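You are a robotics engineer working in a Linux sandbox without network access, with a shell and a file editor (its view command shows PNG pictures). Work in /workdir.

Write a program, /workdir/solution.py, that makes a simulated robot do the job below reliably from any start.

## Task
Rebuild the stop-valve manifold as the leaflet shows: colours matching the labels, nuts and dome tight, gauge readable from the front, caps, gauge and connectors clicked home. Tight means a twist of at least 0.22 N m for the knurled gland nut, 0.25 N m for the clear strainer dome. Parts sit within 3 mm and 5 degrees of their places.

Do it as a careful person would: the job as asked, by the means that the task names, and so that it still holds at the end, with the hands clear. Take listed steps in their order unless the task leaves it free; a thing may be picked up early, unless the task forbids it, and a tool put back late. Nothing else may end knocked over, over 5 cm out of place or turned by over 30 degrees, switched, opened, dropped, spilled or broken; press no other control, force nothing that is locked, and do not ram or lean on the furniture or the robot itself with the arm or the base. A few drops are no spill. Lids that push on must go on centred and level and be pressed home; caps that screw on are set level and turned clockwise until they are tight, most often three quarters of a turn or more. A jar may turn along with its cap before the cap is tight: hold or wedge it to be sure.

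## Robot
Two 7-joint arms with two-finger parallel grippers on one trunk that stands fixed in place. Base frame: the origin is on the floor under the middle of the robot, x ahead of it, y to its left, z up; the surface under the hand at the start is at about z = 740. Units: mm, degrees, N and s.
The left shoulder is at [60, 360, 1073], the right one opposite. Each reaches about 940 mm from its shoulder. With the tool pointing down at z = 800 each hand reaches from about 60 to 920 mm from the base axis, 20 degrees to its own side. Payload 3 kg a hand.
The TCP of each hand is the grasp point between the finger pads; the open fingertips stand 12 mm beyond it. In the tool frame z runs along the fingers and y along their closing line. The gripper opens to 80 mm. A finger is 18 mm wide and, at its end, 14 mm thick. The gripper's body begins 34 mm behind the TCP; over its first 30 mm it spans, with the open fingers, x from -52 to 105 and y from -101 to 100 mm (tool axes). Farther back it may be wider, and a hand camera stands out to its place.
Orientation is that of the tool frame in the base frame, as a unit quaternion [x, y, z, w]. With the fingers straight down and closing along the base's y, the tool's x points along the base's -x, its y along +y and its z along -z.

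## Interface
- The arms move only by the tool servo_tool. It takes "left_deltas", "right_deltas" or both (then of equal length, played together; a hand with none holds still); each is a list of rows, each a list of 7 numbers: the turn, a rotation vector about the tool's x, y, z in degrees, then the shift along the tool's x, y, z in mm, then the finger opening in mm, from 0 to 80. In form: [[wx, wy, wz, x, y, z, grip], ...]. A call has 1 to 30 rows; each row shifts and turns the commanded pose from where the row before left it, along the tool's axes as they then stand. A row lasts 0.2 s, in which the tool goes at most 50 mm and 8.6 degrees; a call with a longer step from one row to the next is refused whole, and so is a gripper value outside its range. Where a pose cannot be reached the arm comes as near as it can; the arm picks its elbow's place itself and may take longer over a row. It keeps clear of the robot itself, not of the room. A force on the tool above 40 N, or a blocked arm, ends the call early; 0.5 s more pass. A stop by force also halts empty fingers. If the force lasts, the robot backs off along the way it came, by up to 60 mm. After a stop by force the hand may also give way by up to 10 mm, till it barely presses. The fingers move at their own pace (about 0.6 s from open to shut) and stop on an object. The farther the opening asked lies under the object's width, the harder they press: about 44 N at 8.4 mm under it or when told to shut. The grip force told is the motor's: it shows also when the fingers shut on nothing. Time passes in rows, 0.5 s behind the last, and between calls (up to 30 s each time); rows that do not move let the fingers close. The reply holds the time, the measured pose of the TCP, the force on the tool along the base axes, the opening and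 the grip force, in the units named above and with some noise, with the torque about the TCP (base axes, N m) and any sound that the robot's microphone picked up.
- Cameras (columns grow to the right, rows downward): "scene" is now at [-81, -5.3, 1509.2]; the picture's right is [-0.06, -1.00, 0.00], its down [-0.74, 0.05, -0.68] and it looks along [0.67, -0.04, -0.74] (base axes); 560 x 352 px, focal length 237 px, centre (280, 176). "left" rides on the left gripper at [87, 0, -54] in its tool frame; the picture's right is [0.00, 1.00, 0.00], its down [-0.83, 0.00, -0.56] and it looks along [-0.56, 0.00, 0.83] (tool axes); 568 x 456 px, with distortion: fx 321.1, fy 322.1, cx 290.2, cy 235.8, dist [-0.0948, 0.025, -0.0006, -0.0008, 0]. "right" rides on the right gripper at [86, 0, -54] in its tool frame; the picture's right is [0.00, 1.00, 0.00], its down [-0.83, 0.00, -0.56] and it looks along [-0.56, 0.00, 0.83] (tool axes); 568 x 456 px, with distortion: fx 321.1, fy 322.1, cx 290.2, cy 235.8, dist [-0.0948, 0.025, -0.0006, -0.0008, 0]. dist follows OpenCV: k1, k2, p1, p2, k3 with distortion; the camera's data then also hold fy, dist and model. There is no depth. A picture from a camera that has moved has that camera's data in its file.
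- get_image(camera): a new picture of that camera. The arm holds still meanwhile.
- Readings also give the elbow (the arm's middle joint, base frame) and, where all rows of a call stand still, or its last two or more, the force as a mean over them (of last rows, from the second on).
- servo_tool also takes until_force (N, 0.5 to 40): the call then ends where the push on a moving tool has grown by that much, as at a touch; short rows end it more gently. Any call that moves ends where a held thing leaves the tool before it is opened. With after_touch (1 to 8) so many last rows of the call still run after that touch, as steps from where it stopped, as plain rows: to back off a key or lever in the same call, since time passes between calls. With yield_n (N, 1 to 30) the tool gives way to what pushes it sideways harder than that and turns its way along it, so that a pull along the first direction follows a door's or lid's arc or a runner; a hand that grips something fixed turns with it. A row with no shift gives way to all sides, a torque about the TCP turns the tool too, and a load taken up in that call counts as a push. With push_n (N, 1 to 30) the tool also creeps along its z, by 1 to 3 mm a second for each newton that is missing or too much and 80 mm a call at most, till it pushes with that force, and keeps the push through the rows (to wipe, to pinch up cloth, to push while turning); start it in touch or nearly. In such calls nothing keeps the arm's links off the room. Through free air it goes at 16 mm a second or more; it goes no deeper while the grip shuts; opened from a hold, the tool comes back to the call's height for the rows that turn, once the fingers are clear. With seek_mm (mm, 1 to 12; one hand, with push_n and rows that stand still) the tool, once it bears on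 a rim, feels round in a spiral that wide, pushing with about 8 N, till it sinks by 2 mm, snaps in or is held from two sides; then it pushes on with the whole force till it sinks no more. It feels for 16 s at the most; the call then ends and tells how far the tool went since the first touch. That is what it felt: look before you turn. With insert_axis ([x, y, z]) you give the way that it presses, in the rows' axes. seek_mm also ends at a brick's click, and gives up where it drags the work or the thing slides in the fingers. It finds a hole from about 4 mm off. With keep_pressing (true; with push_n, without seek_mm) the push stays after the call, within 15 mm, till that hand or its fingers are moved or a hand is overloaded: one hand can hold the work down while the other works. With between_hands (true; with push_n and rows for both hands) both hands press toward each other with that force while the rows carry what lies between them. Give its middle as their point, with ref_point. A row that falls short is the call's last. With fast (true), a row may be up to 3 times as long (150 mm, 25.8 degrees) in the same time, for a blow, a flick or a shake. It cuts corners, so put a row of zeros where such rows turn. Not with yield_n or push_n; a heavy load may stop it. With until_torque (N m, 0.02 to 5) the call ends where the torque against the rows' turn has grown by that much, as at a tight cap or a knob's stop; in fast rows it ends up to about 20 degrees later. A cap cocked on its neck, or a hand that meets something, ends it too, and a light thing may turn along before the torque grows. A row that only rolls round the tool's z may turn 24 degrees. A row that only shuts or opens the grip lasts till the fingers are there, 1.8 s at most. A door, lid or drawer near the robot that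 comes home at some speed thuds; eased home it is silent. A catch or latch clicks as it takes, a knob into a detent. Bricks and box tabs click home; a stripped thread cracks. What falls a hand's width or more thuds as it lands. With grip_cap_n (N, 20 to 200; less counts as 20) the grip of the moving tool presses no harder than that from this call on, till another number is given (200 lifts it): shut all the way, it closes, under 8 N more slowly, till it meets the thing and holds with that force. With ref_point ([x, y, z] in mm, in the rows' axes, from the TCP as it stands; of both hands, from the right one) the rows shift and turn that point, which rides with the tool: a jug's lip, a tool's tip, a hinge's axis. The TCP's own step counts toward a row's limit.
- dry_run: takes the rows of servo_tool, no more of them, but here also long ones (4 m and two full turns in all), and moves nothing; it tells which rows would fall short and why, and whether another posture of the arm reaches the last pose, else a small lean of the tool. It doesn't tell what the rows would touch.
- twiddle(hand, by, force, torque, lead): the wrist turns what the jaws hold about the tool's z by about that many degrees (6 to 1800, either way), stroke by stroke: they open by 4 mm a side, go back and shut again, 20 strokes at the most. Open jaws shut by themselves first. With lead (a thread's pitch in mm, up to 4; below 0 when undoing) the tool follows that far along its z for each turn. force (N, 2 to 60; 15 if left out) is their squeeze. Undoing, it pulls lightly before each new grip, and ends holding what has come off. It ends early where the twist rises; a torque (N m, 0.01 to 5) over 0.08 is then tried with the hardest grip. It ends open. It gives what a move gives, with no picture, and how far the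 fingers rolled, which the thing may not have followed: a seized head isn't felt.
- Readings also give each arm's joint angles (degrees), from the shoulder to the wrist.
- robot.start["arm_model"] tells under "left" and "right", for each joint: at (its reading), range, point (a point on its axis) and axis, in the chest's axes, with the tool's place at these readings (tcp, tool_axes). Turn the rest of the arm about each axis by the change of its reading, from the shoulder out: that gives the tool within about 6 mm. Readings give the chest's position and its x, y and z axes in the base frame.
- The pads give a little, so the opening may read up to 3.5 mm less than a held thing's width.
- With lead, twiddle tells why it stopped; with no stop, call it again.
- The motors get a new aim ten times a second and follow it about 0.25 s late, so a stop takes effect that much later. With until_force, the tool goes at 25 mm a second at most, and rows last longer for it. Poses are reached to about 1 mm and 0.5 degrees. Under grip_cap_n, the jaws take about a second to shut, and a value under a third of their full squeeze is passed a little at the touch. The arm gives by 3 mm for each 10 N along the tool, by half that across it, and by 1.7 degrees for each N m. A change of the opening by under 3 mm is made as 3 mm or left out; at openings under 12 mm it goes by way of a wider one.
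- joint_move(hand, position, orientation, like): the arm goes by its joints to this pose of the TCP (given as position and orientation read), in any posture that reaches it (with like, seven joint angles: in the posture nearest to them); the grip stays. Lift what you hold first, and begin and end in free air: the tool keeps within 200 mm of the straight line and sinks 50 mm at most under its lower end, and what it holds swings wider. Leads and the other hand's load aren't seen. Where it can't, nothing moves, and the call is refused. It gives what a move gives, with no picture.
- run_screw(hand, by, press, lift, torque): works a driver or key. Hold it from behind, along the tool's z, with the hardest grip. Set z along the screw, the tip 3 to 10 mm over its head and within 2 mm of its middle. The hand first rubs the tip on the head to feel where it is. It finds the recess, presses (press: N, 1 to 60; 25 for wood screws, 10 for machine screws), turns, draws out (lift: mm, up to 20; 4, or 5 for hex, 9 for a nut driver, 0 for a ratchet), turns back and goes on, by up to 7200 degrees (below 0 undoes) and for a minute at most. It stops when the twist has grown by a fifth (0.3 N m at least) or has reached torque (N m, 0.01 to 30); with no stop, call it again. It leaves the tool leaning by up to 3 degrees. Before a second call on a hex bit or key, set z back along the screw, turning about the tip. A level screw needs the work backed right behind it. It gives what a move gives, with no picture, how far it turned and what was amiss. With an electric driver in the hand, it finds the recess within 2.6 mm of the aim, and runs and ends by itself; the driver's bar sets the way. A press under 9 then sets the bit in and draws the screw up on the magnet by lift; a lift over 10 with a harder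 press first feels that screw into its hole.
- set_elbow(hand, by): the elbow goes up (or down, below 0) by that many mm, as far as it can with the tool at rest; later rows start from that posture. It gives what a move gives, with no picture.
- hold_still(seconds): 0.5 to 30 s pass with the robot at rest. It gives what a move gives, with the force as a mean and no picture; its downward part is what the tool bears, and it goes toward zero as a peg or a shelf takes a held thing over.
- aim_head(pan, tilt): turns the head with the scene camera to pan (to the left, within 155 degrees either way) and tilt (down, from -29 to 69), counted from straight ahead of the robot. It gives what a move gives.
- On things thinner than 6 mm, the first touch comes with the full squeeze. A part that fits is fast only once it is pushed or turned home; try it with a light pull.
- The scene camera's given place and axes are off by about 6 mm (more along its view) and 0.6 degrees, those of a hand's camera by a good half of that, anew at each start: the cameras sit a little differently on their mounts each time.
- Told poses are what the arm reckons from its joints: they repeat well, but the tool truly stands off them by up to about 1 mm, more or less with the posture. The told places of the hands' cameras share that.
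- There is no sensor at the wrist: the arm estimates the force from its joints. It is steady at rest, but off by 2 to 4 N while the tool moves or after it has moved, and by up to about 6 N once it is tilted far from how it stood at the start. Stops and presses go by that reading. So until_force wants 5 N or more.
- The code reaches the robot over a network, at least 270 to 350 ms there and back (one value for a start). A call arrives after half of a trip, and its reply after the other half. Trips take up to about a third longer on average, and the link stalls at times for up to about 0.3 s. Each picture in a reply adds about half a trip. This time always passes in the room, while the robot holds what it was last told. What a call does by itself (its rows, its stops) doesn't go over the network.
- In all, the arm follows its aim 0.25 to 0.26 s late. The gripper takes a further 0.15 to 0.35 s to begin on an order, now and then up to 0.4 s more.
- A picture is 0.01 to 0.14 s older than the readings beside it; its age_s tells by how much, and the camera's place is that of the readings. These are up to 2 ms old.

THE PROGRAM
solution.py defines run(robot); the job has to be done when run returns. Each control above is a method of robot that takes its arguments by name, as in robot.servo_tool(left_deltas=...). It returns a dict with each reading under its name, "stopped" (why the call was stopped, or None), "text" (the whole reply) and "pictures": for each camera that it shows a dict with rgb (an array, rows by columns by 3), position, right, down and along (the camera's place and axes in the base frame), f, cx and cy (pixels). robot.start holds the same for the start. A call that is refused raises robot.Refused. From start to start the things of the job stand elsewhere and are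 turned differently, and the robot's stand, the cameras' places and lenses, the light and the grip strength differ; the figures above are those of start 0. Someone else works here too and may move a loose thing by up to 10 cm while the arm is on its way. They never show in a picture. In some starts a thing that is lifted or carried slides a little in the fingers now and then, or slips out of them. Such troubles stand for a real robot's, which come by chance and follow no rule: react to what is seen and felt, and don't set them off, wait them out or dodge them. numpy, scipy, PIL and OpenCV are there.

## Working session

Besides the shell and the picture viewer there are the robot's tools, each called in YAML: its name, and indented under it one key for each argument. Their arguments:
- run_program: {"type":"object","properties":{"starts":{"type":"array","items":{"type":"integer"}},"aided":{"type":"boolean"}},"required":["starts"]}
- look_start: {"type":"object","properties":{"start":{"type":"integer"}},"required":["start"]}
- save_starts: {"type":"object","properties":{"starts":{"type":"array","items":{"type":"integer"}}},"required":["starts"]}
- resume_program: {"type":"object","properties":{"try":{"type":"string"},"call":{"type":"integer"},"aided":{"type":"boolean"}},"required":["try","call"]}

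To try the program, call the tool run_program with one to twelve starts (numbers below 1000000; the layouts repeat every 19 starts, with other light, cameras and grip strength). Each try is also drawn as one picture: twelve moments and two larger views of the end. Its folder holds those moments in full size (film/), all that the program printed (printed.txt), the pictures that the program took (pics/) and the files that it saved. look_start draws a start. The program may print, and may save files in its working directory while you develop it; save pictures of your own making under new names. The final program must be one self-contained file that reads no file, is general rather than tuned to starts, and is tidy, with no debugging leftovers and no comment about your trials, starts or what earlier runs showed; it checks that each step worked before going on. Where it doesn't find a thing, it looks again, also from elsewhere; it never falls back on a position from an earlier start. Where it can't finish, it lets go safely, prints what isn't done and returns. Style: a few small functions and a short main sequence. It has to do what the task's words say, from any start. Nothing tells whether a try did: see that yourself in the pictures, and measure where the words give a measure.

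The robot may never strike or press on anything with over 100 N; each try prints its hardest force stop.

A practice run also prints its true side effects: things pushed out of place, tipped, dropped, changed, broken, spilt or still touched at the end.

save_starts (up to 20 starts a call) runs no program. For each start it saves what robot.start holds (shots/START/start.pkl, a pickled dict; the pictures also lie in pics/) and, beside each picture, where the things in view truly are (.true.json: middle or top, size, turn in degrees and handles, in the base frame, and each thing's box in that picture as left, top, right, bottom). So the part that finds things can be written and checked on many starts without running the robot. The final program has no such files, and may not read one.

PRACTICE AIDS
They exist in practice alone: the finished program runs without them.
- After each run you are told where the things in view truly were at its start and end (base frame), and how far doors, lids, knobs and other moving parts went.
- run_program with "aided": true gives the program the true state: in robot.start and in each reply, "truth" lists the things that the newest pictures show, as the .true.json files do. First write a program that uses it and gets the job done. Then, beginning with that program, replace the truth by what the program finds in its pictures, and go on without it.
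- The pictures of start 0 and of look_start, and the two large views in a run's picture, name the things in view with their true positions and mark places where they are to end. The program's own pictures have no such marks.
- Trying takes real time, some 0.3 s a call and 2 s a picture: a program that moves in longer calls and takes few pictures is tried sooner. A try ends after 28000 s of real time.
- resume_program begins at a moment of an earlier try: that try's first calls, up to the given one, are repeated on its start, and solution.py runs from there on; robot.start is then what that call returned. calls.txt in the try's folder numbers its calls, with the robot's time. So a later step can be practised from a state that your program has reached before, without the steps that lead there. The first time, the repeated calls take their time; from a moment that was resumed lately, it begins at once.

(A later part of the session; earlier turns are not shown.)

```bash
cd /workdir && cat src/h_bench.py src/i_job.py
```

```text
# ---------------------------------------------------------------- what is known of the bench

class Bench:
    def __init__(self, robot):
        self.arms = Arm(robot, "left"), Arm(robot, "right")
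        self.loose, self.fitted, self.scenery = [], (), painted([])

    def sweep(self):
        """Pictures of the whole bench from above, by hand."""
        views = {}
        for arm in self.arms:
            arm.move(raised(arm.station, max(0, 1030 - arm.station[2])))
            arm.move(arm.rest)
        for arm in self.arms:
            arm.grip(80)
            views[arm] = []
            for x, y in [(410, y) for y in range(350, -1, -70)] + [(700, y) for y in range(0, 351, 70)]:
                arm.move(np.array([x, arm.side * y, 1030, 0, 0]))
                views[arm].append(arm.look())
            arm.move(arm.rest)
        return views

    def survey(self, by_arm):
        """Seats the cameras, then finds the manifold, its labels, the parts and the heights of all else."""
        for arm, views in by_arm.items():
            arm.mount, arm.white = calibrate(views), paper_white(views)
            for view in views:
                view.white = arm.white
        focus = Focus(sum(by_arm.values(), []))
        self.manifold = self.find_manifold(focus)
        self.steps = leaflet(read_labels(focus.views, self.manifold))
        kinds = [kind for kind, _ in self.steps]
        for kind in dict.fromkeys(kinds):
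            self.loose += self.find(kind, focus, standing(kind), kinds.count(kind))
        self.chart(relief(focus.views))

    def find_manifold(self, focus):
        poses = focus.proposals(PORTS, [Pose(TABLE * UP, turn([0, 0, yaw])) for yaw in range(-18, 19, 3)], 3)
        pose, rating = max((settle(best_views(focus.views, pose.pos), PORTS, pose, freedoms((8, 8, 2), (0, 0, 3)))
                            for pose in poses), key=lambda pair: pair[1])
        if rating < 0.33:
            raise Trouble("the manifold was not found")
        return pose

    def find(self, kind, focus, poses, count):
        """Up to so many parts of a kind that rest on something and are not known yet."""
        found, heights = [], np.maximum(self.space().heights, TABLE)
        for pose in focus.proposals(Part(kind, poses[0]).visible, poses, count + 7):
            part = Part(kind, pose)
            rating = observe(part, best_views(focus.views, part.middle))
            above = part.points()[:, 2] - heights[cells_of(part.points())]
            if rating > 0.18 and np.mean(above < -4) < 0.3 and above.min() < 12:
                found.append((rating, part))
        return [part for _, part in sorted(found, key=lambda pair: -pair[0])[:count]]

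    def search(self, part):
        """Looks for a part round where it was last, then all over the bench."""
        self.loose.remove(part)
        point, space = np.r_[part.middle[:2], TABLE + 15], self.space()
        arm = max(self.arms, key=lambda arm: (len(arm.viewpoints(point, space)), arm.side * point[1]))
        self.park(arm)
        views = []
        for station in arm.viewpoints(point, space):
            arm.travel(station, space)
            arm.grip(80)
            views.append(arm.look())
        area = np.repeat(np.round(point[:2]), 2) + (-160, 160, -160, 160)
        found = self.find(part.kind, Focus(views, area), fallen(part.kind), 1) if len(views) > 1 else []
        if not found:
            self.park()
            found = self.find(part.kind, Focus(sum(self.sweep().values(), [])), fallen(part.kind), 1)
        self.loose += found

    def park(self, but=None):
        for arm in self.arms:
            if arm is not but and norm(arm.station - arm.rest) > 10:
                arm.travel(arm.rest, self.space())

    def chart(self, heights):
        """Keeps the heights of what is neither manifold nor part, and where the table is bare."""
        self.bare = np.abs(heights - TABLE) < 6
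        heights = heights[tuple(ndimage.distance_transform_edt(heights == 0, return_distances=False, return_indices=True))]
        heights[cv2.dilate(painted([self.manifold.apply(CASTING)]), disc(6)) > 0] = 0
        for part in self.loose:
            near = cv2.dilate(painted([part.points()]), disc(16)) > 0
            heights[near] = np.minimum(heights[near], TABLE + 21 * (len(part.visible) > len(part.kind.body)))
        self.scenery = heights * (heights > TABLE + 10)

    def space(self, without=None):
        clouds = [self.manifold.apply(points) for points in (CASTING, shell(PORTS + self.fitted, 1.4))]
        return Space(painted(clouds + [part.points() for part in self.loose if part is not without]), self.scenery)

    def seat(self, kind, port, manifold=None):
        return (manifold or self.manifold).outer(Pose(np.array([*port, kind.seat])))

    def clearings(self, part):
        """Spots of bare table within both arms' reach, the roomiest first."""
        room = CELL * ndimage.distance_transform_edt(self.space(part).heights == 0)
        firm = ndimage.uniform_filter(self.bare.astype(float), 25) > 0.9
        spots = ground((360, 560, -160, 160), 20, TABLE).reshape(-1, 3)
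        worth = np.minimum(room[cells_of(spots)], 100) * firm[cells_of(spots)] - norm(spots - part.middle, axis=1) / 30
        return spots[np.argsort(-worth)[:3]]


def standing(kind):
    """The poses, over the origin, in which a part stands on the table or in a rack."""
    foot = TABLE + (7 if kind in (GAUGE, CONNECTOR) else 0)
    return [Pose(foot * UP, turn([0, 0, yaw])) for yaw in ((0, 15, 30) if kind == WHEEL else (0,))]


def fallen(kind):
    """The poses, over the origin, in which a part may lie on the table, the plate, the rack or the casting."""
    leans = (60, 90) if kind == GAUGE else (90,)
    rots = [turn([0, 0, yaw]) @ turn([0, lean, 0]) for lean in leans for yaw in range(0, 360, 20)]
    rots += [pose.rot for pose in standing(kind)] + [turn([0, 180, 0])] * (not kind.reversible)
    return [Pose((TABLE + floor + 0.5 - np.min(shell(kind.body, 6) @ rot[2])) * UP - rot @ kind.middle * (1, 1, 0), rot)
            for rot in rots for floor in (0, 8, 21, 46)]


def observe(part, views, span=4.5):
    """Corrects a part's pose from views of it, and returns how well it fits them."""
    part.pose, rating = settle(views, part.visible, part.pose, part.ways, span)
    if part.kind.reversible and part.pose.lean > 90:
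        part.pose = part.pose.moved(np.r_[0, 0, 0, 180 * part.pose.rot[:, 0]], part.kind.middle)
    if part.kind == GAUGE:
        part.pose = read_dial(views, part.pose)
    return rating


# ---------------------------------------------------------------- the job

def tilts_at_port(kind):
    return (-3, 3) if kind.torque or kind.wall else (-26, 21)


def plan(bench, kind, port):
    """The part to take for a port, how to take it, and the clearing to bring it to if it can't go there at once."""
    options = []
    for part in (part for part in bench.loose if part.kind == kind):
        space = bench.space(part)
        picks = sorted((pick for arm in bench.arms for pick in grasps(arm, part, space)), key=lambda pair: pair[0])
        options.append((*cheapest(part, picks, bench.seat(kind, port), space, tilts_at_port(kind)), part, None))
        if kind != GAUGE and options[-1][0] > 6:
            for spot in map(Pose, bench.clearings(part)):
                cost, grasp = cheapest(part, picks, spot, space, (-61, 41))
                options.append((cost + 6, grasp, part, spot))
    cost, grasp, part, spot = min(options, key=lambda option: option[0], default=[np.inf] * 4)
    if cost == np.inf:
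        raise Trouble("no hand can take it")
    return part, grasp, spot


def pick(bench, part, grasp):
    """Comes down on a part, checking its place on the way, and takes it."""
    arm, views = grasp.arm, []
    bench.park(arm)
    arm.travel(raised(grasp.station(part), 110), bench.space())
    arm.grip(grasp.opening)
    for rise in (110, 42, 0):
        if views:
            arm.move(raised(grasp.station(part), rise), 12 if rise else 4, until_force=9)
        views.append(arm.look())
        seen = copy(part)
        observe(seen, views, 6.5 if rise > 100 else 1.5)
        if rate(views[-1:], seen.visible, seen.pose)[0] < 0.2:
            raise Trouble("it is not where it was seen")
        part.pose = seen.pose
    arm.grip(0)
    if abs(arm.gap + 1.1 - grasp.width) > 2.5:
        raise Trouble("the fingers missed it")
    held = arm.tool.inner(part.pose)
    arm.load, arm.held = part, held.shifted((0, -grasp.wall - held.apply((0, 0, grasp.height))[1], 0))


def in_hand(kind, held, views):
    """The pose of a held part to the tool, corrected if the views show that it has slid."""
    return held


def around(bench, port):
    """The manifold as built so far, with only what is near a port drawn."""
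    return tuple(replace(ring, drawn=np.hypot(ring.x - port[0], ring.y - port[1]) < 70) for ring in PORTS + bench.fitted)


def sight_port(bench, port, views, load):
    """The manifold's pose as this arm sees it at a port."""
    views = [view.without(view.tool.apply(load)) for view in views]
    return settle(views, around(bench, port), bench.manifold, freedoms((5, 5, 2)), 3.5)[0]


def mouth(bench, port):
    """The height of what stands highest on a port."""
    return max(ring.top for ring in PORTS + bench.fitted if (ring.x, ring.y) == port)


def sink(arm, station, force):
    """Goes down slowly till it pushes with a force; returns how far above the station it got."""
    arm.go(raised(station, -4), 1.5 if force > 10 else 2.0, until_force=force)
    return arm.station[2] - station[2]


def insert(bench, grasp, port):
    """Brings the held part over its port, lines it up by sight and lowers it in. Returns the manifold's pose."""
    arm = grasp.arm
    kind, space = arm.load.kind, bench.space(arm.load)
    gap, seat = mouth(bench, port) - kind.seat, bench.seat(kind, port)
    yaw = setting(arm, kind, arm.held, grasp.opening, seat, space, (-90, 90))[1]
    arm.travel(raised(holding(arm.held, seat.pos, yaw), gap + 70), space)
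    views = [arm.look()]
    arm.move(raised(holding(arm.held, seat.pos, yaw), gap + 28), 20)
    views.append(arm.look())
    arm.held = in_hand(kind, arm.held, views)
    manifold = sight_port(bench, port, views, arm.held.apply(shell(kind.body, 6)))
    station = holding(arm.held, bench.seat(kind, port, manifold).pos, yaw)
    for rise in (14, 5):
        arm.move(raised(station, gap + rise), 6)
    arm.clicked = False
    if sink(arm, station, 6) > kind.travel + 2.5 and not kind.wall:
        arm.servo([arm.STILL] * 5, push_n=10, seek_mm=4, insert_axis=list(-arm.tool.rot[2]))
    if kind.torque:
        screw(arm, kind)
    if kind.push and not arm.clicked:
        sink(arm, raised(station, -10), kind.push)
    return manifold


def let_go(arm, opening):
    arm.grip(max(opening, arm.opening))
    arm.go(raised(arm.station, 55), 20)


def screw(arm, kind):
    """Turns a nut or the dome on till it is tight."""
    arm.opening, arm.load = arm.gap + 8, None
    for _ in range(4):
        if "torque" in (arm.call("twiddle", hand=arm.hand, by=1440, force=15, torque=kind.torque, lead=2) or ""):
            return
    raise Trouble("it does not get tight")


def set_down(bench, grasp, spot):
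    """Stands the held part on a clearing."""
    arm = grasp.arm
    space = bench.space(arm.load)
    yaw = setting(arm, arm.load.kind, arm.held, grasp.opening, spot, space, (-90, 90))[1]
    station = holding(arm.held, spot.pos, yaw)
    arm.travel(raised(station, 20), space)
    sink(arm, station, 5)
    arm.held = arm.tool.inner(Pose(spot.pos, arm.load.pose.rot))
    let_go(arm, grasp.opening - 3)


def inspect(bench, arm, kind, port, manifold):
    """How far above its seat a part is seen to sit, and how well it is seen there."""
    body = seated(kind, port) + tuple(replace(ring, drawn=False) for ring in PORTS + bench.fitted)
    views, rises = [arm.look()], np.arange(-3, 22, 0.5)
    ratings = rate(views, body, manifold, rises[:, None] * UP)
    return rises[ratings.argmax()], ratings.max()


def attempt(bench, kind, port):
    """One move of a part toward its port; returns whether it is home."""
    part, grasp, spot = plan(bench, kind, port)
    try:
        pick(bench, part, grasp)
        if spot:
            set_down(bench, grasp, spot)
            return False
        manifold = insert(bench, grasp, port)
        let_go(grasp.arm, grasp.opening - 3)
        inspect(bench, grasp.arm, kind, port, manifold)
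    except Trouble as trouble:
        print(f"{kind.name}: {trouble}; looking for it again")
        let_go(grasp.arm, grasp.opening)
        bench.search(part)
        return False
    bench.loose.remove(part)
    bench.fitted += seated(kind, port)
    return True


def run(robot):
    bench = Bench(robot)
    bench.survey(bench.sweep())
    for kind, port in bench.steps:
        try:
            if not any(attempt(bench, kind, port) for _ in range(6)):
                print("not done:", kind.name)
        except Trouble as trouble:
            print("not done:", kind.name, trouble)
    bench.park()
```

```bash
cd /workdir && cat harness.py hooks.py dev.sh build.py data.py k9.py; ls runs | tail -30; nproc; free -m
```

```text
# ======== development harness
import pickle as _pk, time as _time, traceback as _tb
np.set_printoptions(precision=1, suppress=True, linewidth=200)
_LOG = open('log.txt', 'w'); _VIEWS = []; _S = dict(tag='', truth=[], calls=0, clock=0)
def _log(*a): print('[%d]' % _S['calls'], *a, file=_LOG, flush=True)
def _ang(p): return np.array([np.degrees(np.arcsin(p.rot[0, 2])), np.degrees(np.arcsin(p.rot[1, 2]))])
class _Robot:
    def __init__(self, robot): self._r = robot; self.start = robot.start; self.Refused = robot.Refused
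    def __getattr__(self, name):
        def f(**k):
            r = getattr(self._r, name)(**k); _S['calls'] += 1; _S['clock'] = r.get('clock', _S['clock'])
            if r.get('truth'): _S['truth'] = r['truth']
            extra = [l for l in r['text'].split('\n') if any(w in l for w in ('heard', 'stopped', 'rolled', 'first touch', 'seek', 'felt'))]
            if extra and name != 'dry_run':
                h = k.get('hand') or ('left' if 'left_deltas' in k else 'right')
                _log('   ', name, {a: b for a, b in k.items() if 'deltas' not in a and a != 'insert_axis'}, np.array(r[h + '_position']), 'F', np.array(r[h + '_force']), 'gap', r[h + '_finger_gap'], ' | '.join(extra).replace('the force on the tool changed by as much as was asked', 'TOUCH').replace("; the commanded pose now lies on the row's line, as far along as the tool got", '')[:260])
            return r
        return f
def _wrap(name, after=None, before=None, owner=None):
    owner = owner or globals(); get = (lambda: owner[name]) if isinstance(owner, dict) else (lambda: getattr(owner, name)); f = get()
    def g(*a, **k):
        pre = before(*a, **k) if before else None
        r = f(*a, **k)
        if after: after(r, pre, *a, **k)
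        return r
    if isinstance(owner, dict): owner[name] = g
    else: setattr(owner, name, g)
def _look(v, pre, arm):
    _VIEWS.append(dict(tag=_S['tag'], call=_S['calls'], hand=arm.hand, tool=(v.tool.pos, v.tool.rot), gap=v.gap, mount=arm.mount, white=arm.white, truth=_S['truth'], pic={k: x for k, x in v.picture.items() if k != 'rgb'}))
    v.number = len(_VIEWS) - 1
_EV = []
def _ev(what, views, **k): _EV.append(dict(what=what, views=[getattr(v, 'number', -1) for v in views], **k))
def _truth(part):
    c = [t for t in _S['truth'] if part.kind.name.split()[-1] in t['name']]
    if not c: return ''
    t = min(c, key=lambda t: norm(t['centre'][:2] - part.middle[:2])); return 'err %s' % (part.middle - t['centre'])
exec(open('/workdir/hooks.py').read())
_run = run
def run(robot):
    t = _time.time()
    try: _run(_Robot(robot))
    except Exception: _log(_tb.format_exc()); print(_tb.format_exc()[-500:])
    _pk.dump(dict(views=_VIEWS, events=_EV), open('views.pkl', 'wb')); print('calls', _S['calls'], 'clock', _S['clock'], 'real', round(_time.time() - t))
def _p(r, pre, bench, kind, port):
    part, g, spot = r; _S['tag'] = kind.name
    _log('PLAN', kind.name, port, part.pose.pos, 'lean %.0f' % part.pose.lean, g.arm.hand, 'yaw %.0f tilt %.0f h %.0f' % (g.yaw, g.tilt, g.height), 'stage %s' % spot.pos if spot else '')
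_wrap('plan', _p)
def _o(r, pre, part, views, *a):
    if _S['tag']:
        _log('  seen #%d' % views[-1].number, part.pose.pos, 'lean %.0f spin %.0f' % (part.pose.lean, heading(part.pose.rot[:, 0])), 'rate %.2f last %.2f' % (r, rate(views[-1:], part.visible, part.pose)[0]), _truth(part))
        _ev('observe', views, kind=part.kind.name, pose=(part.pose.pos, part.pose.rot))
_wrap('observe', _o)
_wrap('pick', lambda r, pre, b, part, g: _log('  held', g.arm.held.pos, _ang(g.arm.held), 'gap', g.arm.gap))
def _ih(r, pre, kind, held, views):
    tool = views[-1].tool
    ways = np.array([np.r_[4 * tool.rot[:, 0], 0, 0, 0], np.r_[4 * tool.rot[:, 2], 0, 0, 0], np.r_[0, 0, 0, 6 * tool.rot[:, 1]]])
    o = []
    for v in views:
        s = v.tool.inner(refine([v], kind.body, v.tool.outer(held), ways, (10, 6, 3, 2)))
        o += ['#%d' % v.number, s.apply(kind.middle) - held.apply(kind.middle), '%.1f' % (_ang(s) - _ang(held))[0], 'r %.2f/%.2f' % (rate([v], kind.body, v.tool.outer(held))[0], rate([v], kind.body, v.tool.outer(s))[0])]
    _log('  inhand', *o); _ev('inhand', views, kind=kind.name, pose=(held.pos, held.rot))
_wrap('in_hand', _ih)
def _sp(r, pre, bench, port, views, load):
    _log('  port', r.apply((*port, 0)), 'vs survey', r.apply((*port, 0)) - bench.manifold.apply((*port, 0))); _ev('port', views, port=port, fitted=[tuple(vars(g).values()) for g in bench.fitted], pose=(r.pos, r.rot), load=load)
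_wrap('sight_port', _sp)
_wrap('sink', lambda r, pre, arm, st, f: _log('  sink', f, 'short %.1f' % r, 'side', (arm.station - st)[:2], 'yaw %.0f tilt %.1f' % tuple(arm.station[3:])))
_wrap('look', _look, owner=Arm)
def _in(r, pre, bench, arm, kind, port, m):
    _log('  INSPECT #%d' % (len(_VIEWS) - 1), kind.name, 'rise %.1f rate %.2f' % r, 'clicked', arm.clicked, _truth(Part(kind, bench.seat(kind, port, m))))
_wrap('inspect', _in)
def _sb(bench, part): _log('SEARCH', part.kind.name, part.middle); _S['tag'] = ''; return list(bench.loose)
def _sa(r, pre, bench, part):
    for p in bench.loose:
        if p not in pre: _log('FOUND', p.middle, 'lean %.0f' % p.pose.lean, _truth(p), '#%d' % (len(_VIEWS) - 1))
    _log('   truth', [(t['centre'], t['tilt']) for t in _S['truth'] if part.kind.name.split()[-1] in t['name']])
_wrap('search', _sa, _sb, owner=Bench)
_wrap('survey', lambda r, pre, b, v: _log('SURVEY', len(b.loose), b.manifold.pos), owner=Bench)
_print = print
def print(*a, **k):
    _print(*a, **k)
    if 'file' not in k: _print('[%d] PRINT' % _S['calls'], *a, file=_LOG, flush=True)
#!/bin/bash
cd /workdir; python3 build.py; python3 - <<'X'
h=open('harness.py').read().replace("exec(open('/workdir/hooks.py').read())\n",open('hooks.py').read())
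open('solution.py','w').write(open('sol.py').read()+h)
X
python3 -m py_compile solution.py && echo built
import glob,sys
src=''.join(open(f).read() for f in sorted(glob.glob('/workdir/src/*.py')))
open('/workdir/sol.py','w').write(src.rstrip('\n')+'\n')
import glob,pickle,json,re,numpy as np,cv2
def folder(s): return [d for d in glob.glob('/workdir/runs/01[012]_start*') if d.endswith('start%d'%s)][0]
def survey(s):
    d=folder(s); S=pickle.load(open(d+'/survey.pkl','rb'))
    fs=[f for f in sorted(glob.glob(d+'/pics/*.png')) if not f.split('/')[-1].startswith('000') and 'scene' not in f]
    assert len(fs)==len(S['log'])
    T={}
    for f,l in zip(fs,S['log']):
        l['pic']['rgb']=cv2.imread(f)[:,:,::-1].copy(); l['file']=f
        for t in l['truth']: T[(t['name'],tuple(t['centre']))]=t
    for t in S['scene_truth']: T[(t['name'],tuple(t['centre']))]=t
    return S['log'],list(T.values()),S['model']
def views(s,n=12):
    from sol import View,paper_white,Pose
    log,T,m=survey(s); M=pickle.load(open('/workdir/mounts2.pkl','rb'))
    V={h:[View(l['pic'],Pose(l['pos'],l['rot']),l['gap'],M[s,h],None) for l in log if l['hand']==h][:n] for h in('left','right')}
    for h in V:
        w=paper_white(V[h][:12])
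        for v in V[h]: v.white=w
    return V,T
def draw(v,body,pose,size=200,half=None,tag=''):
    import sol
    pts,px,n=sol.edge_pixels(v,body,pose); c=(px.min(0)+px.max(0))/2; r=half or int(np.ptp(px,axis=0).max()/2*1.25+4)
    k=size/(2*r); A=np.array([[-k,0,size/2+k*c[0]],[0,-k,size/2+k*c[1]]])
    im=cv2.warpAffine((255*(v.rgb[:,:,::-1]/255)**.75).astype(np.uint8),A,(size,size),flags=cv2.INTER_CUBIC)
    ok=sol.sample(v.mask,px)>.99
    for p,o in zip(px@A[:,:2].T+A[:,2],ok): cv2.circle(im,(int(p[0]*8),int(p[1]*8)),6,(0,255,0) if o else (255,0,255),-1,cv2.LINE_AA,3)
    cv2.putText(im,tag,(2,11),0,.38,(0,255,255))
    return im
def sheet(ims,cols,name='/workdir/pics/m1.png'):
    ims=list(ims)
    while len(ims)%cols: ims.append(ims[0]*0)
    cv2.imwrite(name,np.vstack([np.hstack(ims[i:i+cols]) for i in range(0,len(ims),cols)]))
def body_of(n):
    import sol
    c=n.split()[0]
    return sol.cartridge_body(c) if 'cartridge' in n else sol.cap_body(c) if 'cap' in n else sol.NUT if 'nut' in n else sol.WHEEL if 'wheel' in n else sol.SEAL if 'ring' in n else sol.CONNECTOR if 'conn' in n else sol.STRAINER if 'gauze' in n else sol.DOME if 'dome' in n else sol.GAUGE
def run13():
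    from sol import View,Pose
    L=pickle.load(open('/workdir/runs/013_start11/log.pkl','rb')); M=pickle.load(open('/workdir/mounts2.pkl','rb'))
    fs=[f for f in sorted(glob.glob('/workdir/runs/013_start11/pics/*.png')) if not f.split('/')[-1].startswith('000')]
    V,T=views(11); out=[]
    for l,f in zip(L,fs):
        l['pic']['rgb']=cv2.imread(f)[:,:,::-1].copy()
        out.append(View(l['pic'],Pose(l['pos'],l['rot']),l['gap'],M[11,l['hand']],V[l['hand']][0].white))
    return out,L
from sol import *
import pickle,sys,time
for s in map(int,sys.argv[1:]):
    b=pickle.load(open('benches/%d.pkl'%s,'rb')); out=[]; t=time.time(); n=0
    for kind,port in b.steps:
        for k in range(3):
            try: part,g,spot=plan(b,kind,port)
            except Trouble as e:
                out.append('!!%s %s'%(kind.name,[p.pose.pos.round() for p in b.loose if p.kind==kind])); part=[p for p in b.loose if p.kind==kind][0]; break
            st=g.station(part); sp=b.space(part); cr=sp.crowding(g.arm.points(st,g.opening)); n+=1
            held=tool_at(st).inner(part.pose); c,y=setting(g.arm,kind,held,g.opening,spot or b.seat(kind,port),sp,(-90,90))
            if g.tilt or cr>1 or c>3: out.append('%s%s[t%d s%d c%g|%.1f]'%(kind.name.split()[-1][:5],'>' if spot else '',g.tilt,g.arm.slack(st),cr,c))
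            if not spot: break
            part.pose=spot
        b.loose.remove(part); b.fitted+=seated(kind,port)
    print(s,n,'%ds'%(time.time()-t),' '.join(out),flush=True)
007_start0
008_start0
009_start0
010_start0
010_start3
011_start1
011_start10
011_start2
011_start4
011_start5
011_start6
011_start7
011_start8
011_start9
012_start11
012_start12
012_start13
012_start14
012_start15
012_start16
012_start17
012_start18
013_start11
014_start4
014_start7
015_start7
016_start11
016_start13
016_start4
016_start7
2
               total        used        free      shared  buff/cache   available
Mem:            3984         283        3789          13          71        3701
Swap:              0           0           0
```

View /workdir/start0/pics/000_scene.png

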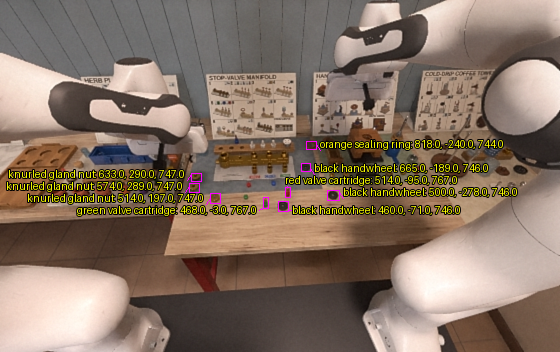

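```bash
cd /workdir && cut -c1-230 runs/016_start7/log.txt | head -230
```

```text
[54] SURVEY 19 [651.   38.4 739.1]
[54] PLAN red cartridge (0, 0) [802.   31.4 741.6] lean 0 left yaw -15 tilt 5 h 48 
[58]   seen #24 [802.4  31.8 739.5] lean 0 spin 0 rate 0.45 last 0.45 err [ 0.4 -0.2 -0.7]
[60]   seen #25 [803.   32.  738.1] lean 0 spin 0 rate 0.47 last 0.43 err [ 1.  -0.  -2.1]
[62]   seen #26 [802.7  32.1 738.9] lean 0 spin 0 rate 0.43 last 0.33 err [ 0.7  0.1 -1.3]
[63]   held [ 4.2 -0.  50.4] [-4.7  0. ] gap 9.0
[68]   inhand #27 [ 1.   0.  -1.3] 1.3 r 0.51/0.48 #28 [ 0.6 -0.  -0.9] 0.5 r 0.52/0.49
[68]   port [650.2  38.7 739.7] vs survey [-0.8  0.3  0.6]
[71]     servo_tool {'until_force': 6} [651.4  37.9 835.7] F [ 0.6 -1.1 -0.2] gap 9.0 stopped in row 16 (left hand): TOUCH
[71]   sink 6 short -0.6 side [ 1.2 -0.9] yaw -30 tilt 4.2
[74]   INSPECT #29 red cartridge rise 0.0 rate 0.47 clicked False err [-0.8  0.7 -0.5]
[74] PLAN blue cartridge (0, -66) [425.  293.5 739.4] lean 0 left yaw -15 tilt 0 h 48 
[77]   seen #30 [425.1 293.7 738.5] lean 0 spin 0 rate 0.50 last 0.50 err [ 0.1 -0.3 -1.7]
[79]   seen #31 [425.  293.7 739. ] lean 0 spin 0 rate 0.51 last 0.47 err [ 0.  -0.3 -1.2]
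[81]   seen #32 [424.8 293.7 739.3] lean 0 spin 0 rate 0.48 last 0.38 err [-0.2 -0.3 -0.9]
[82]   held [ 0.3  0.3 51.1] [ 0.1 -0.4] gap 8.7
[87]   inhand #33 [ 0.8  0.  -1.2] 0.7 r 0.47/0.44 #34 [ 1.4 -0.  -1.7] 0.9 r 0.45/0.44
[87]   port [650.9 -27.7 739.4] vs survey [-0.2 -0.1  0.3]
[90]     servo_tool {'until_force': 6} [651.4 -28.3 835.7] F [0.2 0.  0.7] gap 8.7 stopped in row 15 (left hand): TOUCH
[90]   sink 6 short -0.8 side [ 0.3 -0.2] yaw -30 tilt -0.0
[93]   INSPECT #35 blue cartridge rise -0.5 rate 0.47 clicked False err [-0.1  0.3 -0.8]
[93] PLAN green cartridge (0, -132) [358.7 155.3 739.6] lean 0 right yaw 60 tilt 0 h 48 
[97]   seen #36 [358.9 156.1 738.5] lean 0 spin 0 rate 0.41 last 0.41 err [-0.1  1.1 -1.7]
[99]   seen #37 [358.5 155.9 739.9] lean 0 spin 0 rate 0.39 last 0.37 err [-0.5  0.9 -0.3]
[101]   seen #38 [358.4 155.7 740.3] lean 0 spin 0 rate 0.37 last 0.33 err [-0.6  0.7  0.1]
[102]   held [-0.5  0.3 50.5] [ 0.3 -0.3] gap 9.0
[107]   inhand #39 [0.2 0.  2.7] 0.9 r 0.18/0.42 #40 [ 0.3 -0.   2.7] 0.9 r 0.20/0.43
[107]   port [651.1 -94.2 740.6] vs survey [ 0.  -0.6  1.5]
[110]     servo_tool {'until_force': 6} [651.  -94.  840.1] F [-0.2  0.4  1.2] gap 8.7 stopped in row 13 (right hand): TOUCH
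[110]   sink 6 short 3.0 side [-0.1  0.6] yaw 30 tilt 0.1
[111]     servo_tool {'push_n': 10, 'seek_mm': 4} [652.7 -91.9 840. ] F [-2.3 -2.8  0.7] gap 8.7 the right tool went since the first touch: [1.5, 2.2, -0.1] | stopped in row 5 (right hand): it sank and bears again, or is held from
[114]   INSPECT #41 green cartridge rise -0.5 rate 0.41 clicked False err [ 0.1 -0.2  0.4]
[114] PLAN gland nut (0, 0) [483.2 170.7 739.2] lean 0 left yaw -30 tilt 0 h 16 
[118]   seen #42 [482.5 171.2 739. ] lean 0 spin 0 rate 0.71 last 0.71 err [-0.5  0.2 -0.6]
[120]   seen #43 [482.4 171.2 739.8] lean 0 spin 0 rate 0.75 last 0.66 err [-0.6  0.2  0.2]
[122]   seen #44 [482.4 171.2 739.7] lean 0 spin 0 rate 0.70 last 0.52 err [-0.6  0.2  0.1]
[123]   held [-0.6  0.  18.6] [0. 0.] gap 37.5
[128]   inhand #45 [ 0.2 -0.  -0.2] 0.1 r 0.35/0.34 #46 [ 0.4 -0.  -0.3] -0.2 r 0.38/0.38
[128]   port [650.4  38.4 740. ] vs survey [-0.6 -0.   0.9]
[131]     servo_tool {'until_force': 6} [650.2  39.  818. ] F [ 0.8 -0.8  0.4] gap 37.5 stopped in row 25 (left hand): TOUCH
[131]   sink 6 short 4.4 side [0.3 0.3] yaw -30 tilt 0.1
[132]     twiddle {'hand': 'left', 'by': 1440, 'force': 15, 'torque': 0.35, 'lead': 2} [651.   38.1 816.1] F [ 0.1 -0.1 -0.2] gap 57.7 fingers rolled: 1120.0
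[133]     twiddle {'hand': 'left', 'by': 1440, 'force': 15, 'torque': 0.35, 'lead': 2} [650.2  39.5 822.3] F [ 0.6 -0.8  0.3] gap 12.9 fingers rolled: 594.0 | stopped: the grip shut on nothing
[134]     twiddle {'hand': 'left', 'by': 1440, 'force': 15, 'torque': 0.35, 'lead': 2} [648.2  39.7 824.8] F [ 0.3 -1.8  1. ] gap 21.8 fingers rolled: 1040.0
[135]     twiddle {'hand': 'left', 'by': 1440, 'force': 15, 'torque': 0.35, 'lead': 2} [647.5  40.2 827.9] F [ 0.5 -1.4 -0.6] gap 21.8 fingers rolled: 900.0
[135] PRINT gland nut: it does not get tight; looking for it again
[137] SEARCH gland nut [650.7  38.7 806.8]
[204] FOUND [548.9 299.6 747.4] lean 0 err [-0.1 -0.4  0.4] #75
[204]    truth [([650.0, 39.0, 803.0], 0), ([549.0, 300.0, 747.0], 0), ([729.0, 272.0, 747.0], 0)]
[204] PLAN gland nut (0, 0) [549.7 300.3 738.7] lean 0 left yaw 75 tilt 0 h 16 
[207]   seen #76 [549.1 300.9 738.7] lean 0 spin 0 rate 0.60 last 0.60 err [ 0.1  0.9 -0.9]
[209]   seen #77 [549.2 300.7 739.2] lean 0 spin 0 rate 0.62 last 0.55 err [ 0.2  0.7 -0.4]
[211]   seen #78 [549.  300.5 739.5] lean 0 spin 0 rate 0.61 last 0.49 err [ 0.   0.5 -0.1]
[212]   held [-0.4  0.  18.8] [ 0.2 -0. ] gap 37.0
[217]   inhand #79 [ 0.6  0.  -0.5] 0.1 r 0.41/0.38 #80 [ 0.8 -0.  -0.6] -0.3 r 0.42/0.41
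[217]   port [650.   38.6 739.9] vs survey [-1.   0.2  0.8]
[220]     servo_tool {'until_force': 6} [649.4  38.7 828.5] F [ 0.4 -0.3  1. ] gap 37.0 stopped in row 21 (left hand): TOUCH
[220]   sink 6 short 14.7 side [-0.3 -0. ] yaw -30 tilt -0.2
[221]     servo_tool {'push_n': 10, 'seek_mm': 4} [652.7  39.6 827.1] F [-9.   4.1  8.5] gap 37.0 the left tool went since the first touch: [3.4, 0.8, -1.4]
[222]     twiddle {'hand': 'left', 'by': 1440, 'force': 15, 'torque': 0.35, 'lead': 2} [652.7  40.6 829.5] F [ 0.7 -1.3 -0.2] gap 57.1 fingers rolled: 1120.0
[223]     twiddle {'hand': 'left', 'by': 1440, 'force': 15, 'torque': 0.35, 'lead': 2} [650.6  41.  831.3] F [ 0.5 -1.4  0.2] gap 57.1 fingers rolled: 890.0
[224]     twiddle {'hand': 'left', 'by': 1440, 'force': 15, 'torque': 0.35, 'lead': 2} [649.6  41.9 832.1] F [ 0.4 -1.7  0.8] gap 57.1 fingers rolled: 900.0
[225]     twiddle {'hand': 'left', 'by': 1440, 'force': 15, 'torque': 0.35, 'lead': 2} [647.9  40.8 833.3] F [ 1.  -1.3  0.7] gap 57.1 fingers rolled: 900.0
[225] PRINT gland nut: it does not get tight; looking for it again
[227] SEARCH gland nut [652.9  39.4 815.6]
[294] FOUND [636.9 104.7 801.1] lean 95 err [-11.1  63.7 -16.9] #109
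[294]    truth [([650.0, 39.0, 803.0], 0), ([648.0, 41.0, 818.0], 0), ([729.0, 272.0, 747.0], 0)]
[294] PLAN gland nut (0, 0) [548.9 299.6 740. ] lean 0 left yaw 75 tilt 0 h 16 
[297]   seen #110 [549.9 295.8 740. ] lean 0 spin 0 rate 0.02 last 0.02 err [-179.1   23.8    0.4]
[297] PRINT gland nut: it is not where it was seen; looking for it again
[298] SEARCH gland nut [548.9 299.6 747.4]
[309] FOUND [628.1 182.3 803.9] lean 90 err [-100.9  -89.7   56.9] #115
[309]    truth [([650.0, 39.0, 803.0], 0), ([648.0, 41.0, 818.0], 0), ([729.0, 272.0, 747.0], 0)]
[309] PLAN gland nut (0, 0) [729.4 272.3 738. ] lean 0 left yaw 60 tilt 0 h 16 
[313]   seen #116 [729.1 273.6 737.5] lean 0 spin 0 rate 0.61 last 0.61 err [ 0.1  1.6 -2.1]
[315]   seen #117 [728.7 273.3 738.5] lean 0 spin 0 rate 0.65 last 0.58 err [-0.3  1.3 -1.1]
[317]   seen #118 [728.4 273.  738.9] lean 0 spin 0 rate 0.61 last 0.46 err [-0.6  1.  -0.7]
[318]   held [ 0.6  0.1 19. ] [-0.  -0.4] gap 37.0
[323]   inhand #119 [ 0.6 -0.  -1. ] -0.1 r 0.40/0.39 #120 [ 4.2  0.  -0.1] -0.9 r 0.06/0.19
[323]   port [649.6  39.1 739.9] vs survey [-1.4  0.7  0.7]
[326]     servo_tool {'until_force': 6} [650.   38.8 848.2] F [ 0.2 -1.5  1.4] gap 36.7 stopped in row 11 (left hand): TOUCH
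[326]   sink 6 short 34.4 side [-0.1  0.1] yaw -30 tilt 0.3
[327]     servo_tool {'push_n': 10, 'seek_mm': 4} [649.5  40.  847.9] F [-2.3 -5.9  9.5] gap 36.7 the left tool went since the first touch: [-0.5, 1.2, -0.1]
[328]     twiddle {'hand': 'left', 'by': 1440, 'force': 15, 'torque': 0.35, 'lead': 2} [652.3  42.4 849.6] F [ 0.9 -1.3  0.8] gap 56.8 fingers rolled: 1120.0
[329]     twiddle {'hand': 'left', 'by': 1440, 'force': 15, 'torque': 0.35, 'lead': 2} [651.1  41.8 848.8] F [ 1.1 -1.7  0.7] gap 55.7 fingers rolled: 780.0
[330]     twiddle {'hand': 'left', 'by': 1440, 'force': 15, 'torque': 0.35, 'lead': 2} [652.3  41.9 849.8] F [1.1 0.  0.5] gap 56.8 fingers rolled: 820.0
[331]     twiddle {'hand': 'left', 'by': 1440, 'force': 15, 'torque': 0.35, 'lead': 2} [653.5  42.3 849.4] F [ 0.7 -1.4  1. ] gap 56.8 fingers rolled: 720.0
[331] PRINT gland nut: it does not get tight; looking for it again
[333] SEARCH gland nut [649.   40.3 836.3]
[400]    truth [([650.0, 39.0, 803.0], 0), ([650.0, 41.0, 818.0], 0), ([652.0, 42.0, 833.0], 0)]
[400] PRINT not done: gland nut no hand can take it
[400] PRINT not done: gland nut no hand can take it
[400] PRINT not done: gland nut no hand can take it
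[400] PLAN handwheel (0, 0) [453.9  79.1 738.8] lean 0 left yaw -30 tilt 0 h 11 
[404]   seen #150 [453.5  79.3 738.6] lean 0 spin 7 rate 0.51 last 0.51 err [-0.5  0.3 -2.1]
[406]   seen #151 [453.3  79.3 739.1] lean 0 spin 7 rate 0.59 last 0.56 err [-0.7  0.3 -1.5]
[408]   seen #152 [453.2  79.4 739.4] lean 0 spin 7 rate 0.58 last 0.48 err [-0.8  0.4 -1.2]
[409]   held [-0.3 -0.  14.3] [0.1 0.1] gap 42.6
[414]   inhand #153 [ 0.  -0.  -0.2] 0.5 r 0.47/0.47 #154 [ 0.  -0.  -0.2] 0.6 r 0.55/0.54
[414]   port [650.   39.  739.6] vs survey [-1.   0.6  0.5]
[417]     servo_tool {'until_force': 6} [649.7  38.7 853.8] F [ 1.7 -1.1  1.8] gap 42.6 stopped in row 5 (left hand): TOUCH
[417]   sink 6 short 19.9 side [-0.1 -0.5] yaw -37 tilt -0.2
[418]     servo_tool {'push_n': 10, 'seek_mm': 4} [649.5  38.7 853.3] F [-0.6 -3.3  8.7] gap 42.6 the left tool went since the first touch: [-0.5, 0.3, -0.5]
[422]   INSPECT #155 handwheel rise 20.0 rate 0.37 clicked False err [  1.   0. -21.]
[422] PLAN handwheel (0, -66) [ 584.  -192.8  738.9] lean 0 right yaw 45 tilt 0 h 11 
[426]   seen #156 [ 583.5 -192.1  739.1] lean 0 spin 0 rate 0.45 last 0.45 err [ 0.5 -0.1 -1.6]
[428]   seen #157 [ 583.5 -192.2  738.9] lean 0 spin 0 rate 0.52 last 0.50 err [ 0.5 -0.2 -1.8]
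[430]   seen #158 [ 583.3 -192.4  739.3] lean 0 spin 0 rate 0.49 last 0.37 err [ 0.3 -0.4 -1.3]
[431]   held [ 0.4 -0.  15.2] [0.2 0.2] gap 43.1
[436]   inhand #159 [-0.2 -0.  -0.4] 0.7 r 0.48/0.54 #160 [ 0.2 -0.  -0.6] 0.5 r 0.41/0.46
[436]   port [650.8 -27.1 739. ] vs survey [-0.3  0.5 -0.1]
[439]     servo_tool {'until_force': 6} [650.8 -26.6 834.8] F [0.1 0.4 1. ] gap 43.1 stopped in row 15 (right hand): TOUCH
[439]   sink 6 short 0.6 side [-0.3  0.2] yaw 45 tilt -0.1
[442]   INSPECT #161 handwheel rise 1.0 rate 0.57 clicked False err [-0.2 -0.1 -1.6]
[442] PLAN handwheel (0, -132) [ 674.5 -229.7  739.8] lean 0 right yaw 30 tilt 0 h 11 
[445]   seen #162 [ 674.2 -229.6  739.2] lean 0 spin 8 rate 0.51 last 0.51 err [ 0.2  0.4 -1.5]
[447]   seen #163 [ 674.2 -229.5  738.8] lean 0 spin 8 rate 0.58 last 0.54 err [ 0.2  0.5 -1.9]
[449]   seen #164 [ 674.2 -229.6  738.7] lean 0 spin 8 rate 0.57 last 0.44 err [ 0.2  0.4 -1.9]
[450]   held [-0.2 -0.  15.6] [-0.4  0. ] gap 43.1
[451]     servo_tool {} [ 673.3 -229.4  857.7] F [ 1.3  0.2 -1.2] gap 24.9 stopped in row 5 (right hand): the held thing left the tool; the commanded pose is now the measured one
[451] PRINT handwheel: it slipped out of the fingers; looking for it again
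[453] SEARCH handwheel [ 673.5 -229.3  847.5]
[465] PRINT not done: handwheel the right arm stopped: out of reach
[465] PLAN red cap (0, 0) [506.4  11.1 739.5] lean 0 right yaw 45 tilt 0 h 11 
[469]   seen #169 [507.   11.5 739. ] lean 0 spin 0 rate 0.64 last 0.64 err [ 0.   0.5 -1.5]
[471]   seen #170 [507.3  11.8 737.7] lean 0 spin 0 rate 0.72 last 0.63 err [ 0.3  0.8 -2.9]
[473]   seen #171 [506.8  11.3 738.9] lean 0 spin 0 rate 0.69 last 0.49 err [-0.2  0.3 -1.7]
[474]   held [ 1.1 -0.  15.7] [0.2 0.1] gap 17.6
[479]   inhand #172 [ 0.3  0.  -0.6] 1.5 r 0.44/0.44 #173 [ 0.5  0.  -0.7] 1.3 r 0.36/0.36
[479]   port [650.3  38.9 739.6] vs survey [-0.7  0.5  0.4]
[483] PRINT red cap: the right arm stopped: out of reach; looking for it again
[486] SEARCH red cap [651.1  39.6 854.5]
[558]    truth []
[558] PRINT not done: red cap no hand can take it
[558] PLAN blue cap (0, -66) [521.7 -74.7 739.5] lean 0 right yaw 15 tilt 0 h 11 
[561]   seen #203 [522.  -75.2 738.6] lean 0 spin 0 rate 0.66 last 0.66 err [ 0.  -0.2 -1.9]
[563]   seen #204 [522. -75. 739.] lean 0 spin 0 rate 0.73 last 0.62 err [ 0.  -0.  -1.6]
[565]   seen #205 [521.5 -75.2 740. ] lean 0 spin 0 rate 0.63 last 0.30 err [-0.5 -0.2 -0.6]
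[566]   held [ 0.3 -0.  14.1] [-0.   0.1] gap 18.2
[571]   inhand #206 [-0.4 -0.   0.1] 1.2 r 0.36/0.35 #207 [-0.2 -0.  -0.1] 1.2 r 0.32/0.32
[571]   port [650.3 -27.2 740.2] vs survey [-0.8  0.4  1. ]
[574]     servo_tool {'until_force': 6} [651.  -26.5 852.6] F [-0.5  1.3  2.9] gap 17.9 stopped in row 7 (right hand): TOUCH
[574]   sink 6 short 4.3 side [0.5 0.5] yaw 30 tilt 0.1
[575]     servo_tool {'until_force': 16} [650.9 -27.2 846.2] F [1.4 0.3 1.9] gap 18.2 heard: snap | stopped in row 13 (right hand): TOUCH
[575]   sink 16 short 7.9 side [ 0.4 -0.2] yaw 30 tilt 0.1
[578]   INSPECT #208 blue cap rise -2.5 rate 0.56 clicked True err [ 0.3 -0.2  1.6]
[578] PLAN green cap (0, -132) [522.2  51.4 738.6] lean 0 right yaw 0 tilt 0 h 11 
[582]   seen #209 [522.4  51.5 738.8] lean 0 spin 0 rate 0.59 last 0.59 err [ 0.4 -0.5 -1.7]
[584]   seen #210 [522.7  51.4 738.3] lean 0 spin 0 rate 0.67 last 0.60 err [ 0.7 -0.6 -2.3]
[586]   seen #211 [522.4  51.4 738.7] lean 0 spin 0 rate 0.56 last 0.26 err [ 0.4 -0.6 -1.8]
[587]   held [ 0.3 -0.  15.3] [-0.1  0.2] gap 17.6
[592]   inhand #212 [ 0.1 -0.  -0.7] 1.9 r 0.33/0.37 #213 [ 0.2 -0.  -0.8] 2.1 r 0.30/0.35
[592]   port [649.8 -93.6 739.2] vs survey [-1.3 -0.1  0.1]
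[595]     servo_tool {'until_force': 6} [649.9 -93.6 852.5] F [0.3 1.7 2.8] gap 17.6 stopped in row 6 (right hand): TOUCH
[595]   sink 6 short 4.1 side [-0.1 -0.1] yaw 30 tilt 0.2
[596]     servo_tool {'until_force': 16} [650.5 -93.  846.1] F [-0.7  0.9  2.2] gap 17.6 heard: snap | stopped in row 11 (right hand): TOUCH
[596]   sink 16 short 7.7 side [0.5 0.5] yaw 30 tilt 0.4
[599]   INSPECT #214 green cap rise -1.0 rate 0.59 clicked True err [-0.2  0.4  0.6]
[599] PLAN sealing ring (0, 130) [ 799.7 -190.3  740.8] lean 0 right yaw 0 tilt 0 h 11 stage [ 450. -110.  740.]
[603]   seen #215 [ 799.1 -190.3  739.3] lean 0 spin 0 rate 0.66 last 0.66 err [ 0.1 -0.3 -0.8]
[605]   seen #216 [ 799.2 -190.4  739.6] lean 0 spin 0 rate 0.58 last 0.43 err [ 0.2 -0.4 -0.4]
[607]   seen #217 [ 799.1 -190.3  739.6] lean 0 spin 0 rate 0.54 last 0.39 err [ 0.1 -0.3 -0.4]
[608]   held [-0.3 22.7 14.6] [-0.1  0.3] gap 7.0
[612]     servo_tool {'until_force': 5} [ 461.4 -130.4  754.3] F [0.4 1.3 3.1] gap 7.0 stopped in row 13 (right hand): TOUCH
[612]   sink 5 short -0.3 side [ 0.3 -0.6] yaw 30 tilt 0.2
[614] PLAN sealing ring (0, 130) [ 450.2 -110.6  739.7] lean 0 right yaw 30 tilt 0 h 11 stage [ 450. -110.  740.]
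[617]   seen #218 [ 451.1 -111.1  739.6] lean 0 spin 30 rate 0.69 last 0.69 err [ 0.1 -0.1 -0.4]
[619]   seen #219 [ 450.9 -111.2  739.6] lean 0 spin 30 rate 0.67 last 0.56 err [-0.1 -0.1 -0.4]
[621]   seen #220 [ 450.8 -111.2  739.7] lean 0 spin 30 rate 0.60 last 0.36 err [-0.2 -0.2 -0.4]
[622]   held [ 1.1 22.7 14.3] [-0.2  0.3] gap 7.3
[625]     servo_tool {'until_force': 5} [ 462.7 -129.   752.8] F [0.4 1.  1.8] gap 7.3 stopped in row 12 (right hand): TOUCH
[625]   sink 5 short -1.5 side [0.4 0.2] yaw 30 tilt 0.3
[627] PLAN sealing ring (0, 130) [ 450.3 -109.9  738.5] lean 0 right yaw 30 tilt 0 h 11 stage [ 450. -110.  740.]
[630]   seen #221 [ 452.2 -109.8  739.7] lean 0 spin 30 rate 0.68 last 0.68 err [ 0.2  0.2 -0.3]
[632]   seen #222 [ 452.1 -109.8  739.6] lean 0 spin 30 rate 0.65 last 0.53 err [ 0.1  0.2 -0.4]
[634]   seen #223 [ 452.  -109.8  739.8] lean 0 spin 30 rate 0.60 last 0.40 err [-0.   0.2 -0.2]
[635]   held [ 0.6 22.7 14.8] [0.2 0.4] gap 7.0
[638]     servo_tool {'until_force': 5} [ 461.7 -129.6  753.9] F [0.7 0.8 1.9] gap 7.0 stopped in row 13 (right hand): TOUCH
[638]   sink 5 short -0.9 side [-0.2 -0.3] yaw 30 tilt -0.1
[640] PLAN sealing ring (0, 130) [ 449.8 -110.2  739.1] lean 0 right yaw 30 tilt 0 h 11 stage [ 450. -110.  740.]
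[643]   seen #224 [ 450.6 -110.4  739.6] lean 0 spin 30 rate 0.68 last 0.68 err [ 0.6  0.6 -0.4]
[645]   seen #225 [ 450.7 -110.5  739.5] lean 0 spin 30 rate 0.65 last 0.54 err [ 0.6  0.5 -0.6]
[647]   seen #226 [ 450.6 -110.6  739.4] lean 0 spin 30 rate 0.58 last 0.34 err [ 0.6  0.5 -0.7]
[648]   held [ 0.1 22.7 14.8] [-0.1  0.7] gap 7.0
[651]     servo_tool {'until_force': 5} [ 461.7 -130.   753.9] F [-0.5  0.6  1.9] gap 7.0 stopped in row 13 (right hand): TOUCH
[651]   sink 5 short -0.9 side [ 0.3 -0.4] yaw 30 tilt 0.3
[653] PLAN sealing ring (0, 130) [ 450.4 -110.4  739. ] lean 1 right yaw 30 tilt 0 h 11 stage [ 450. -110.  740.]
[656]   seen #227 [ 450.9 -111.   739.7] lean 1 spin 29 rate 0.68 last 0.68 err [ 0.8  0.  -0.4]
[658]   seen #228 [ 450.9 -111.   739.5] lean 1 spin 29 rate 0.66 last 0.56 err [ 0.8  0.  -0.6]
[660]   seen #229 [ 450.8 -111.1  739.7] lean 1 spin 29 rate 0.59 last 0.36 err [ 0.7 -0.1 -0.3]
[661]   held [ 0.9 22.7 13.9] [-0.1  0.7] gap 7.3
[664]     servo_tool {'until_force': 5} [ 462.  -129.4  752.3] F [0.3 1.1 0.8] gap 7.3 stopped in row 13 (right hand): TOUCH
[664]   sink 5 short -1.6 side [-0.1 -0.2] yaw 30 tilt 0.3
[666] PLAN sealing ring (0, 130) [ 449.9 -110.3  738.3] lean 1 right yaw 30 tilt 0 h 11 stage [ 450. -110.  740.]
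[669]   seen #230 [ 451.2 -110.8  739.7] lean 1 spin 30 rate 0.68 last 0.68 err [ 0.1  0.3 -0.3]
[671]   seen #231 [ 451.  -110.7  739.6] lean 1 spin 30 rate 0.68 last 0.59 err [-0.   0.3 -0.5]
[673]   seen #232 [ 450.9 -110.8  739.9] lean 1 spin 30 rate 0.61 last 0.36 err [-0.2  0.2 -0.1]
[674]   held [-0.  22.6 14.3] [-0.2  1. ] gap 7.0
[677]     servo_tool {'until_force': 5} [ 461.3 -128.6  753.7] F [0.1 1.4 1.2] gap 7.0 stopped in row 12 (right hand): TOUCH
[677]   sink 5 short -0.6 side [0.1 1. ] yaw 30 tilt -0.1
[679] PRINT not done: sealing ring
[679] PLAN strainer (0, 130) [397.5 211.3 738.6] lean 0 left yaw -30 tilt 0 h 45 
[684]   seen #233 [399.4 211.8 735.9] lean 0 spin 0 rate 0.45 last 0.45 err [ 2.4  0.8 -4.7]
[686]   seen #234 [399.2 211.3 735.6] lean 0 spin 0 rate 0.40 last 0.36 err [ 2.2  0.3 -5. ]
[688]   seen #235 [398.1 211.8 737.6] lean 0 spin 0 rate 0.35 last 0.22 err [ 1.1  0.8 -3. ]
[689]   held [ 1.   0.1 45.6] [ 0.3 -0.1] gap 25.2
[694]   inhand #236 [ 2.8  0.  -3.7] 1.7 r 0.32/0.53 #237 [ 1.9  0.  -2.8] 0.8 r 0.34/0.50
[694]   port [651.  170.2 740. ] vs survey [0.1 1.8 0.9]
[697]   sink 6 short -2.7 side [ 0.4 -0.4] yaw -15 tilt -0.5
[700]   INSPECT #238 strainer rise 0.5 rate 0.61 clicked False err [ 1.   1.2 -0.6]
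[700] PLAN dome (0, 130) [797.8 289.9 735.6] lean 0 left yaw 0 tilt 0 h 40 
[703]   seen #239 [798.3 291.5 735.8] lean 0 spin 0 rate 0.42 last 0.42 err [ 1.3  1.5 -3.9]
[705]   seen #240 [798.1 291.3 736.9] lean 0 spin 0 rate 0.48 last 0.49 err [ 1.1  1.3 -2.8]
[707]   seen #241 [797.5 291.5 737.7] lean 0 spin 0 rate 0.44 last 0.36 err [ 0.5  1.5 -2.1]
[708]   held [ 0.5 -0.2 42.3] [-0.1  0.3] gap 45.9
[709]     servo_tool {} [797.4 292.7 895.6] F [ 0.9 -0.6  0.1] gap 6.2 stopped in row 6 (left hand): the held thing left the tool; the commanded pose is now the measured one
[709] PRINT dome: it slipped out of the fingers; looking for it again
[711] SEARCH dome [797.1 292.6 880.5]
[723] PRINT not done: dome the left arm stopped: out of reach
[723] PLAN gauge (0, 63) [ 743.8 -111.2  746. ] lean 0 right yaw 150 tilt -5 h 42 
[727]   seen #246 [ 743.  -110.6  745.4] lean 0 spin 3 rate 0.52 last 0.52 
[729]   seen #247 [ 743.1 -111.1  746.5] lean 0 spin 1 rate 0.53 last 0.45 err [-0.9 -0.1 -0.3]
[731]   seen #248 [ 742.9 -111.1  746.4] lean 0 spin 1 rate 0.49 last 0.33 err [-1.1 -0.1 -0.4]
[732]   held [-3.2 -0.1 44.7] [4.6 0.2] gap 38.6
[734]     servo_tool {} [704.  -22.9 893.1] F [0.  1.4 0.5] gap 28.6 stopped in row 5 (right hand): the held thing left the tool; the commanded pose is now the measured one
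[734] PRINT gauge: it slipped out of the fingers; looking for it again
[736] SEARCH gauge [704.4 -23.1 869.5]
[739] PRINT not done: gauge the right arm stopped: out of reach
[739] PLAN connector (-58, 0) [736.4  53.4 746.8] lean 0 left yaw -15 tilt 0 h 41 
[744]   seen #249 [737.2  55.  746.8] lean 0 spin 0 rate 0.41 last 0.41 err [0.2 1.  0.4]
```

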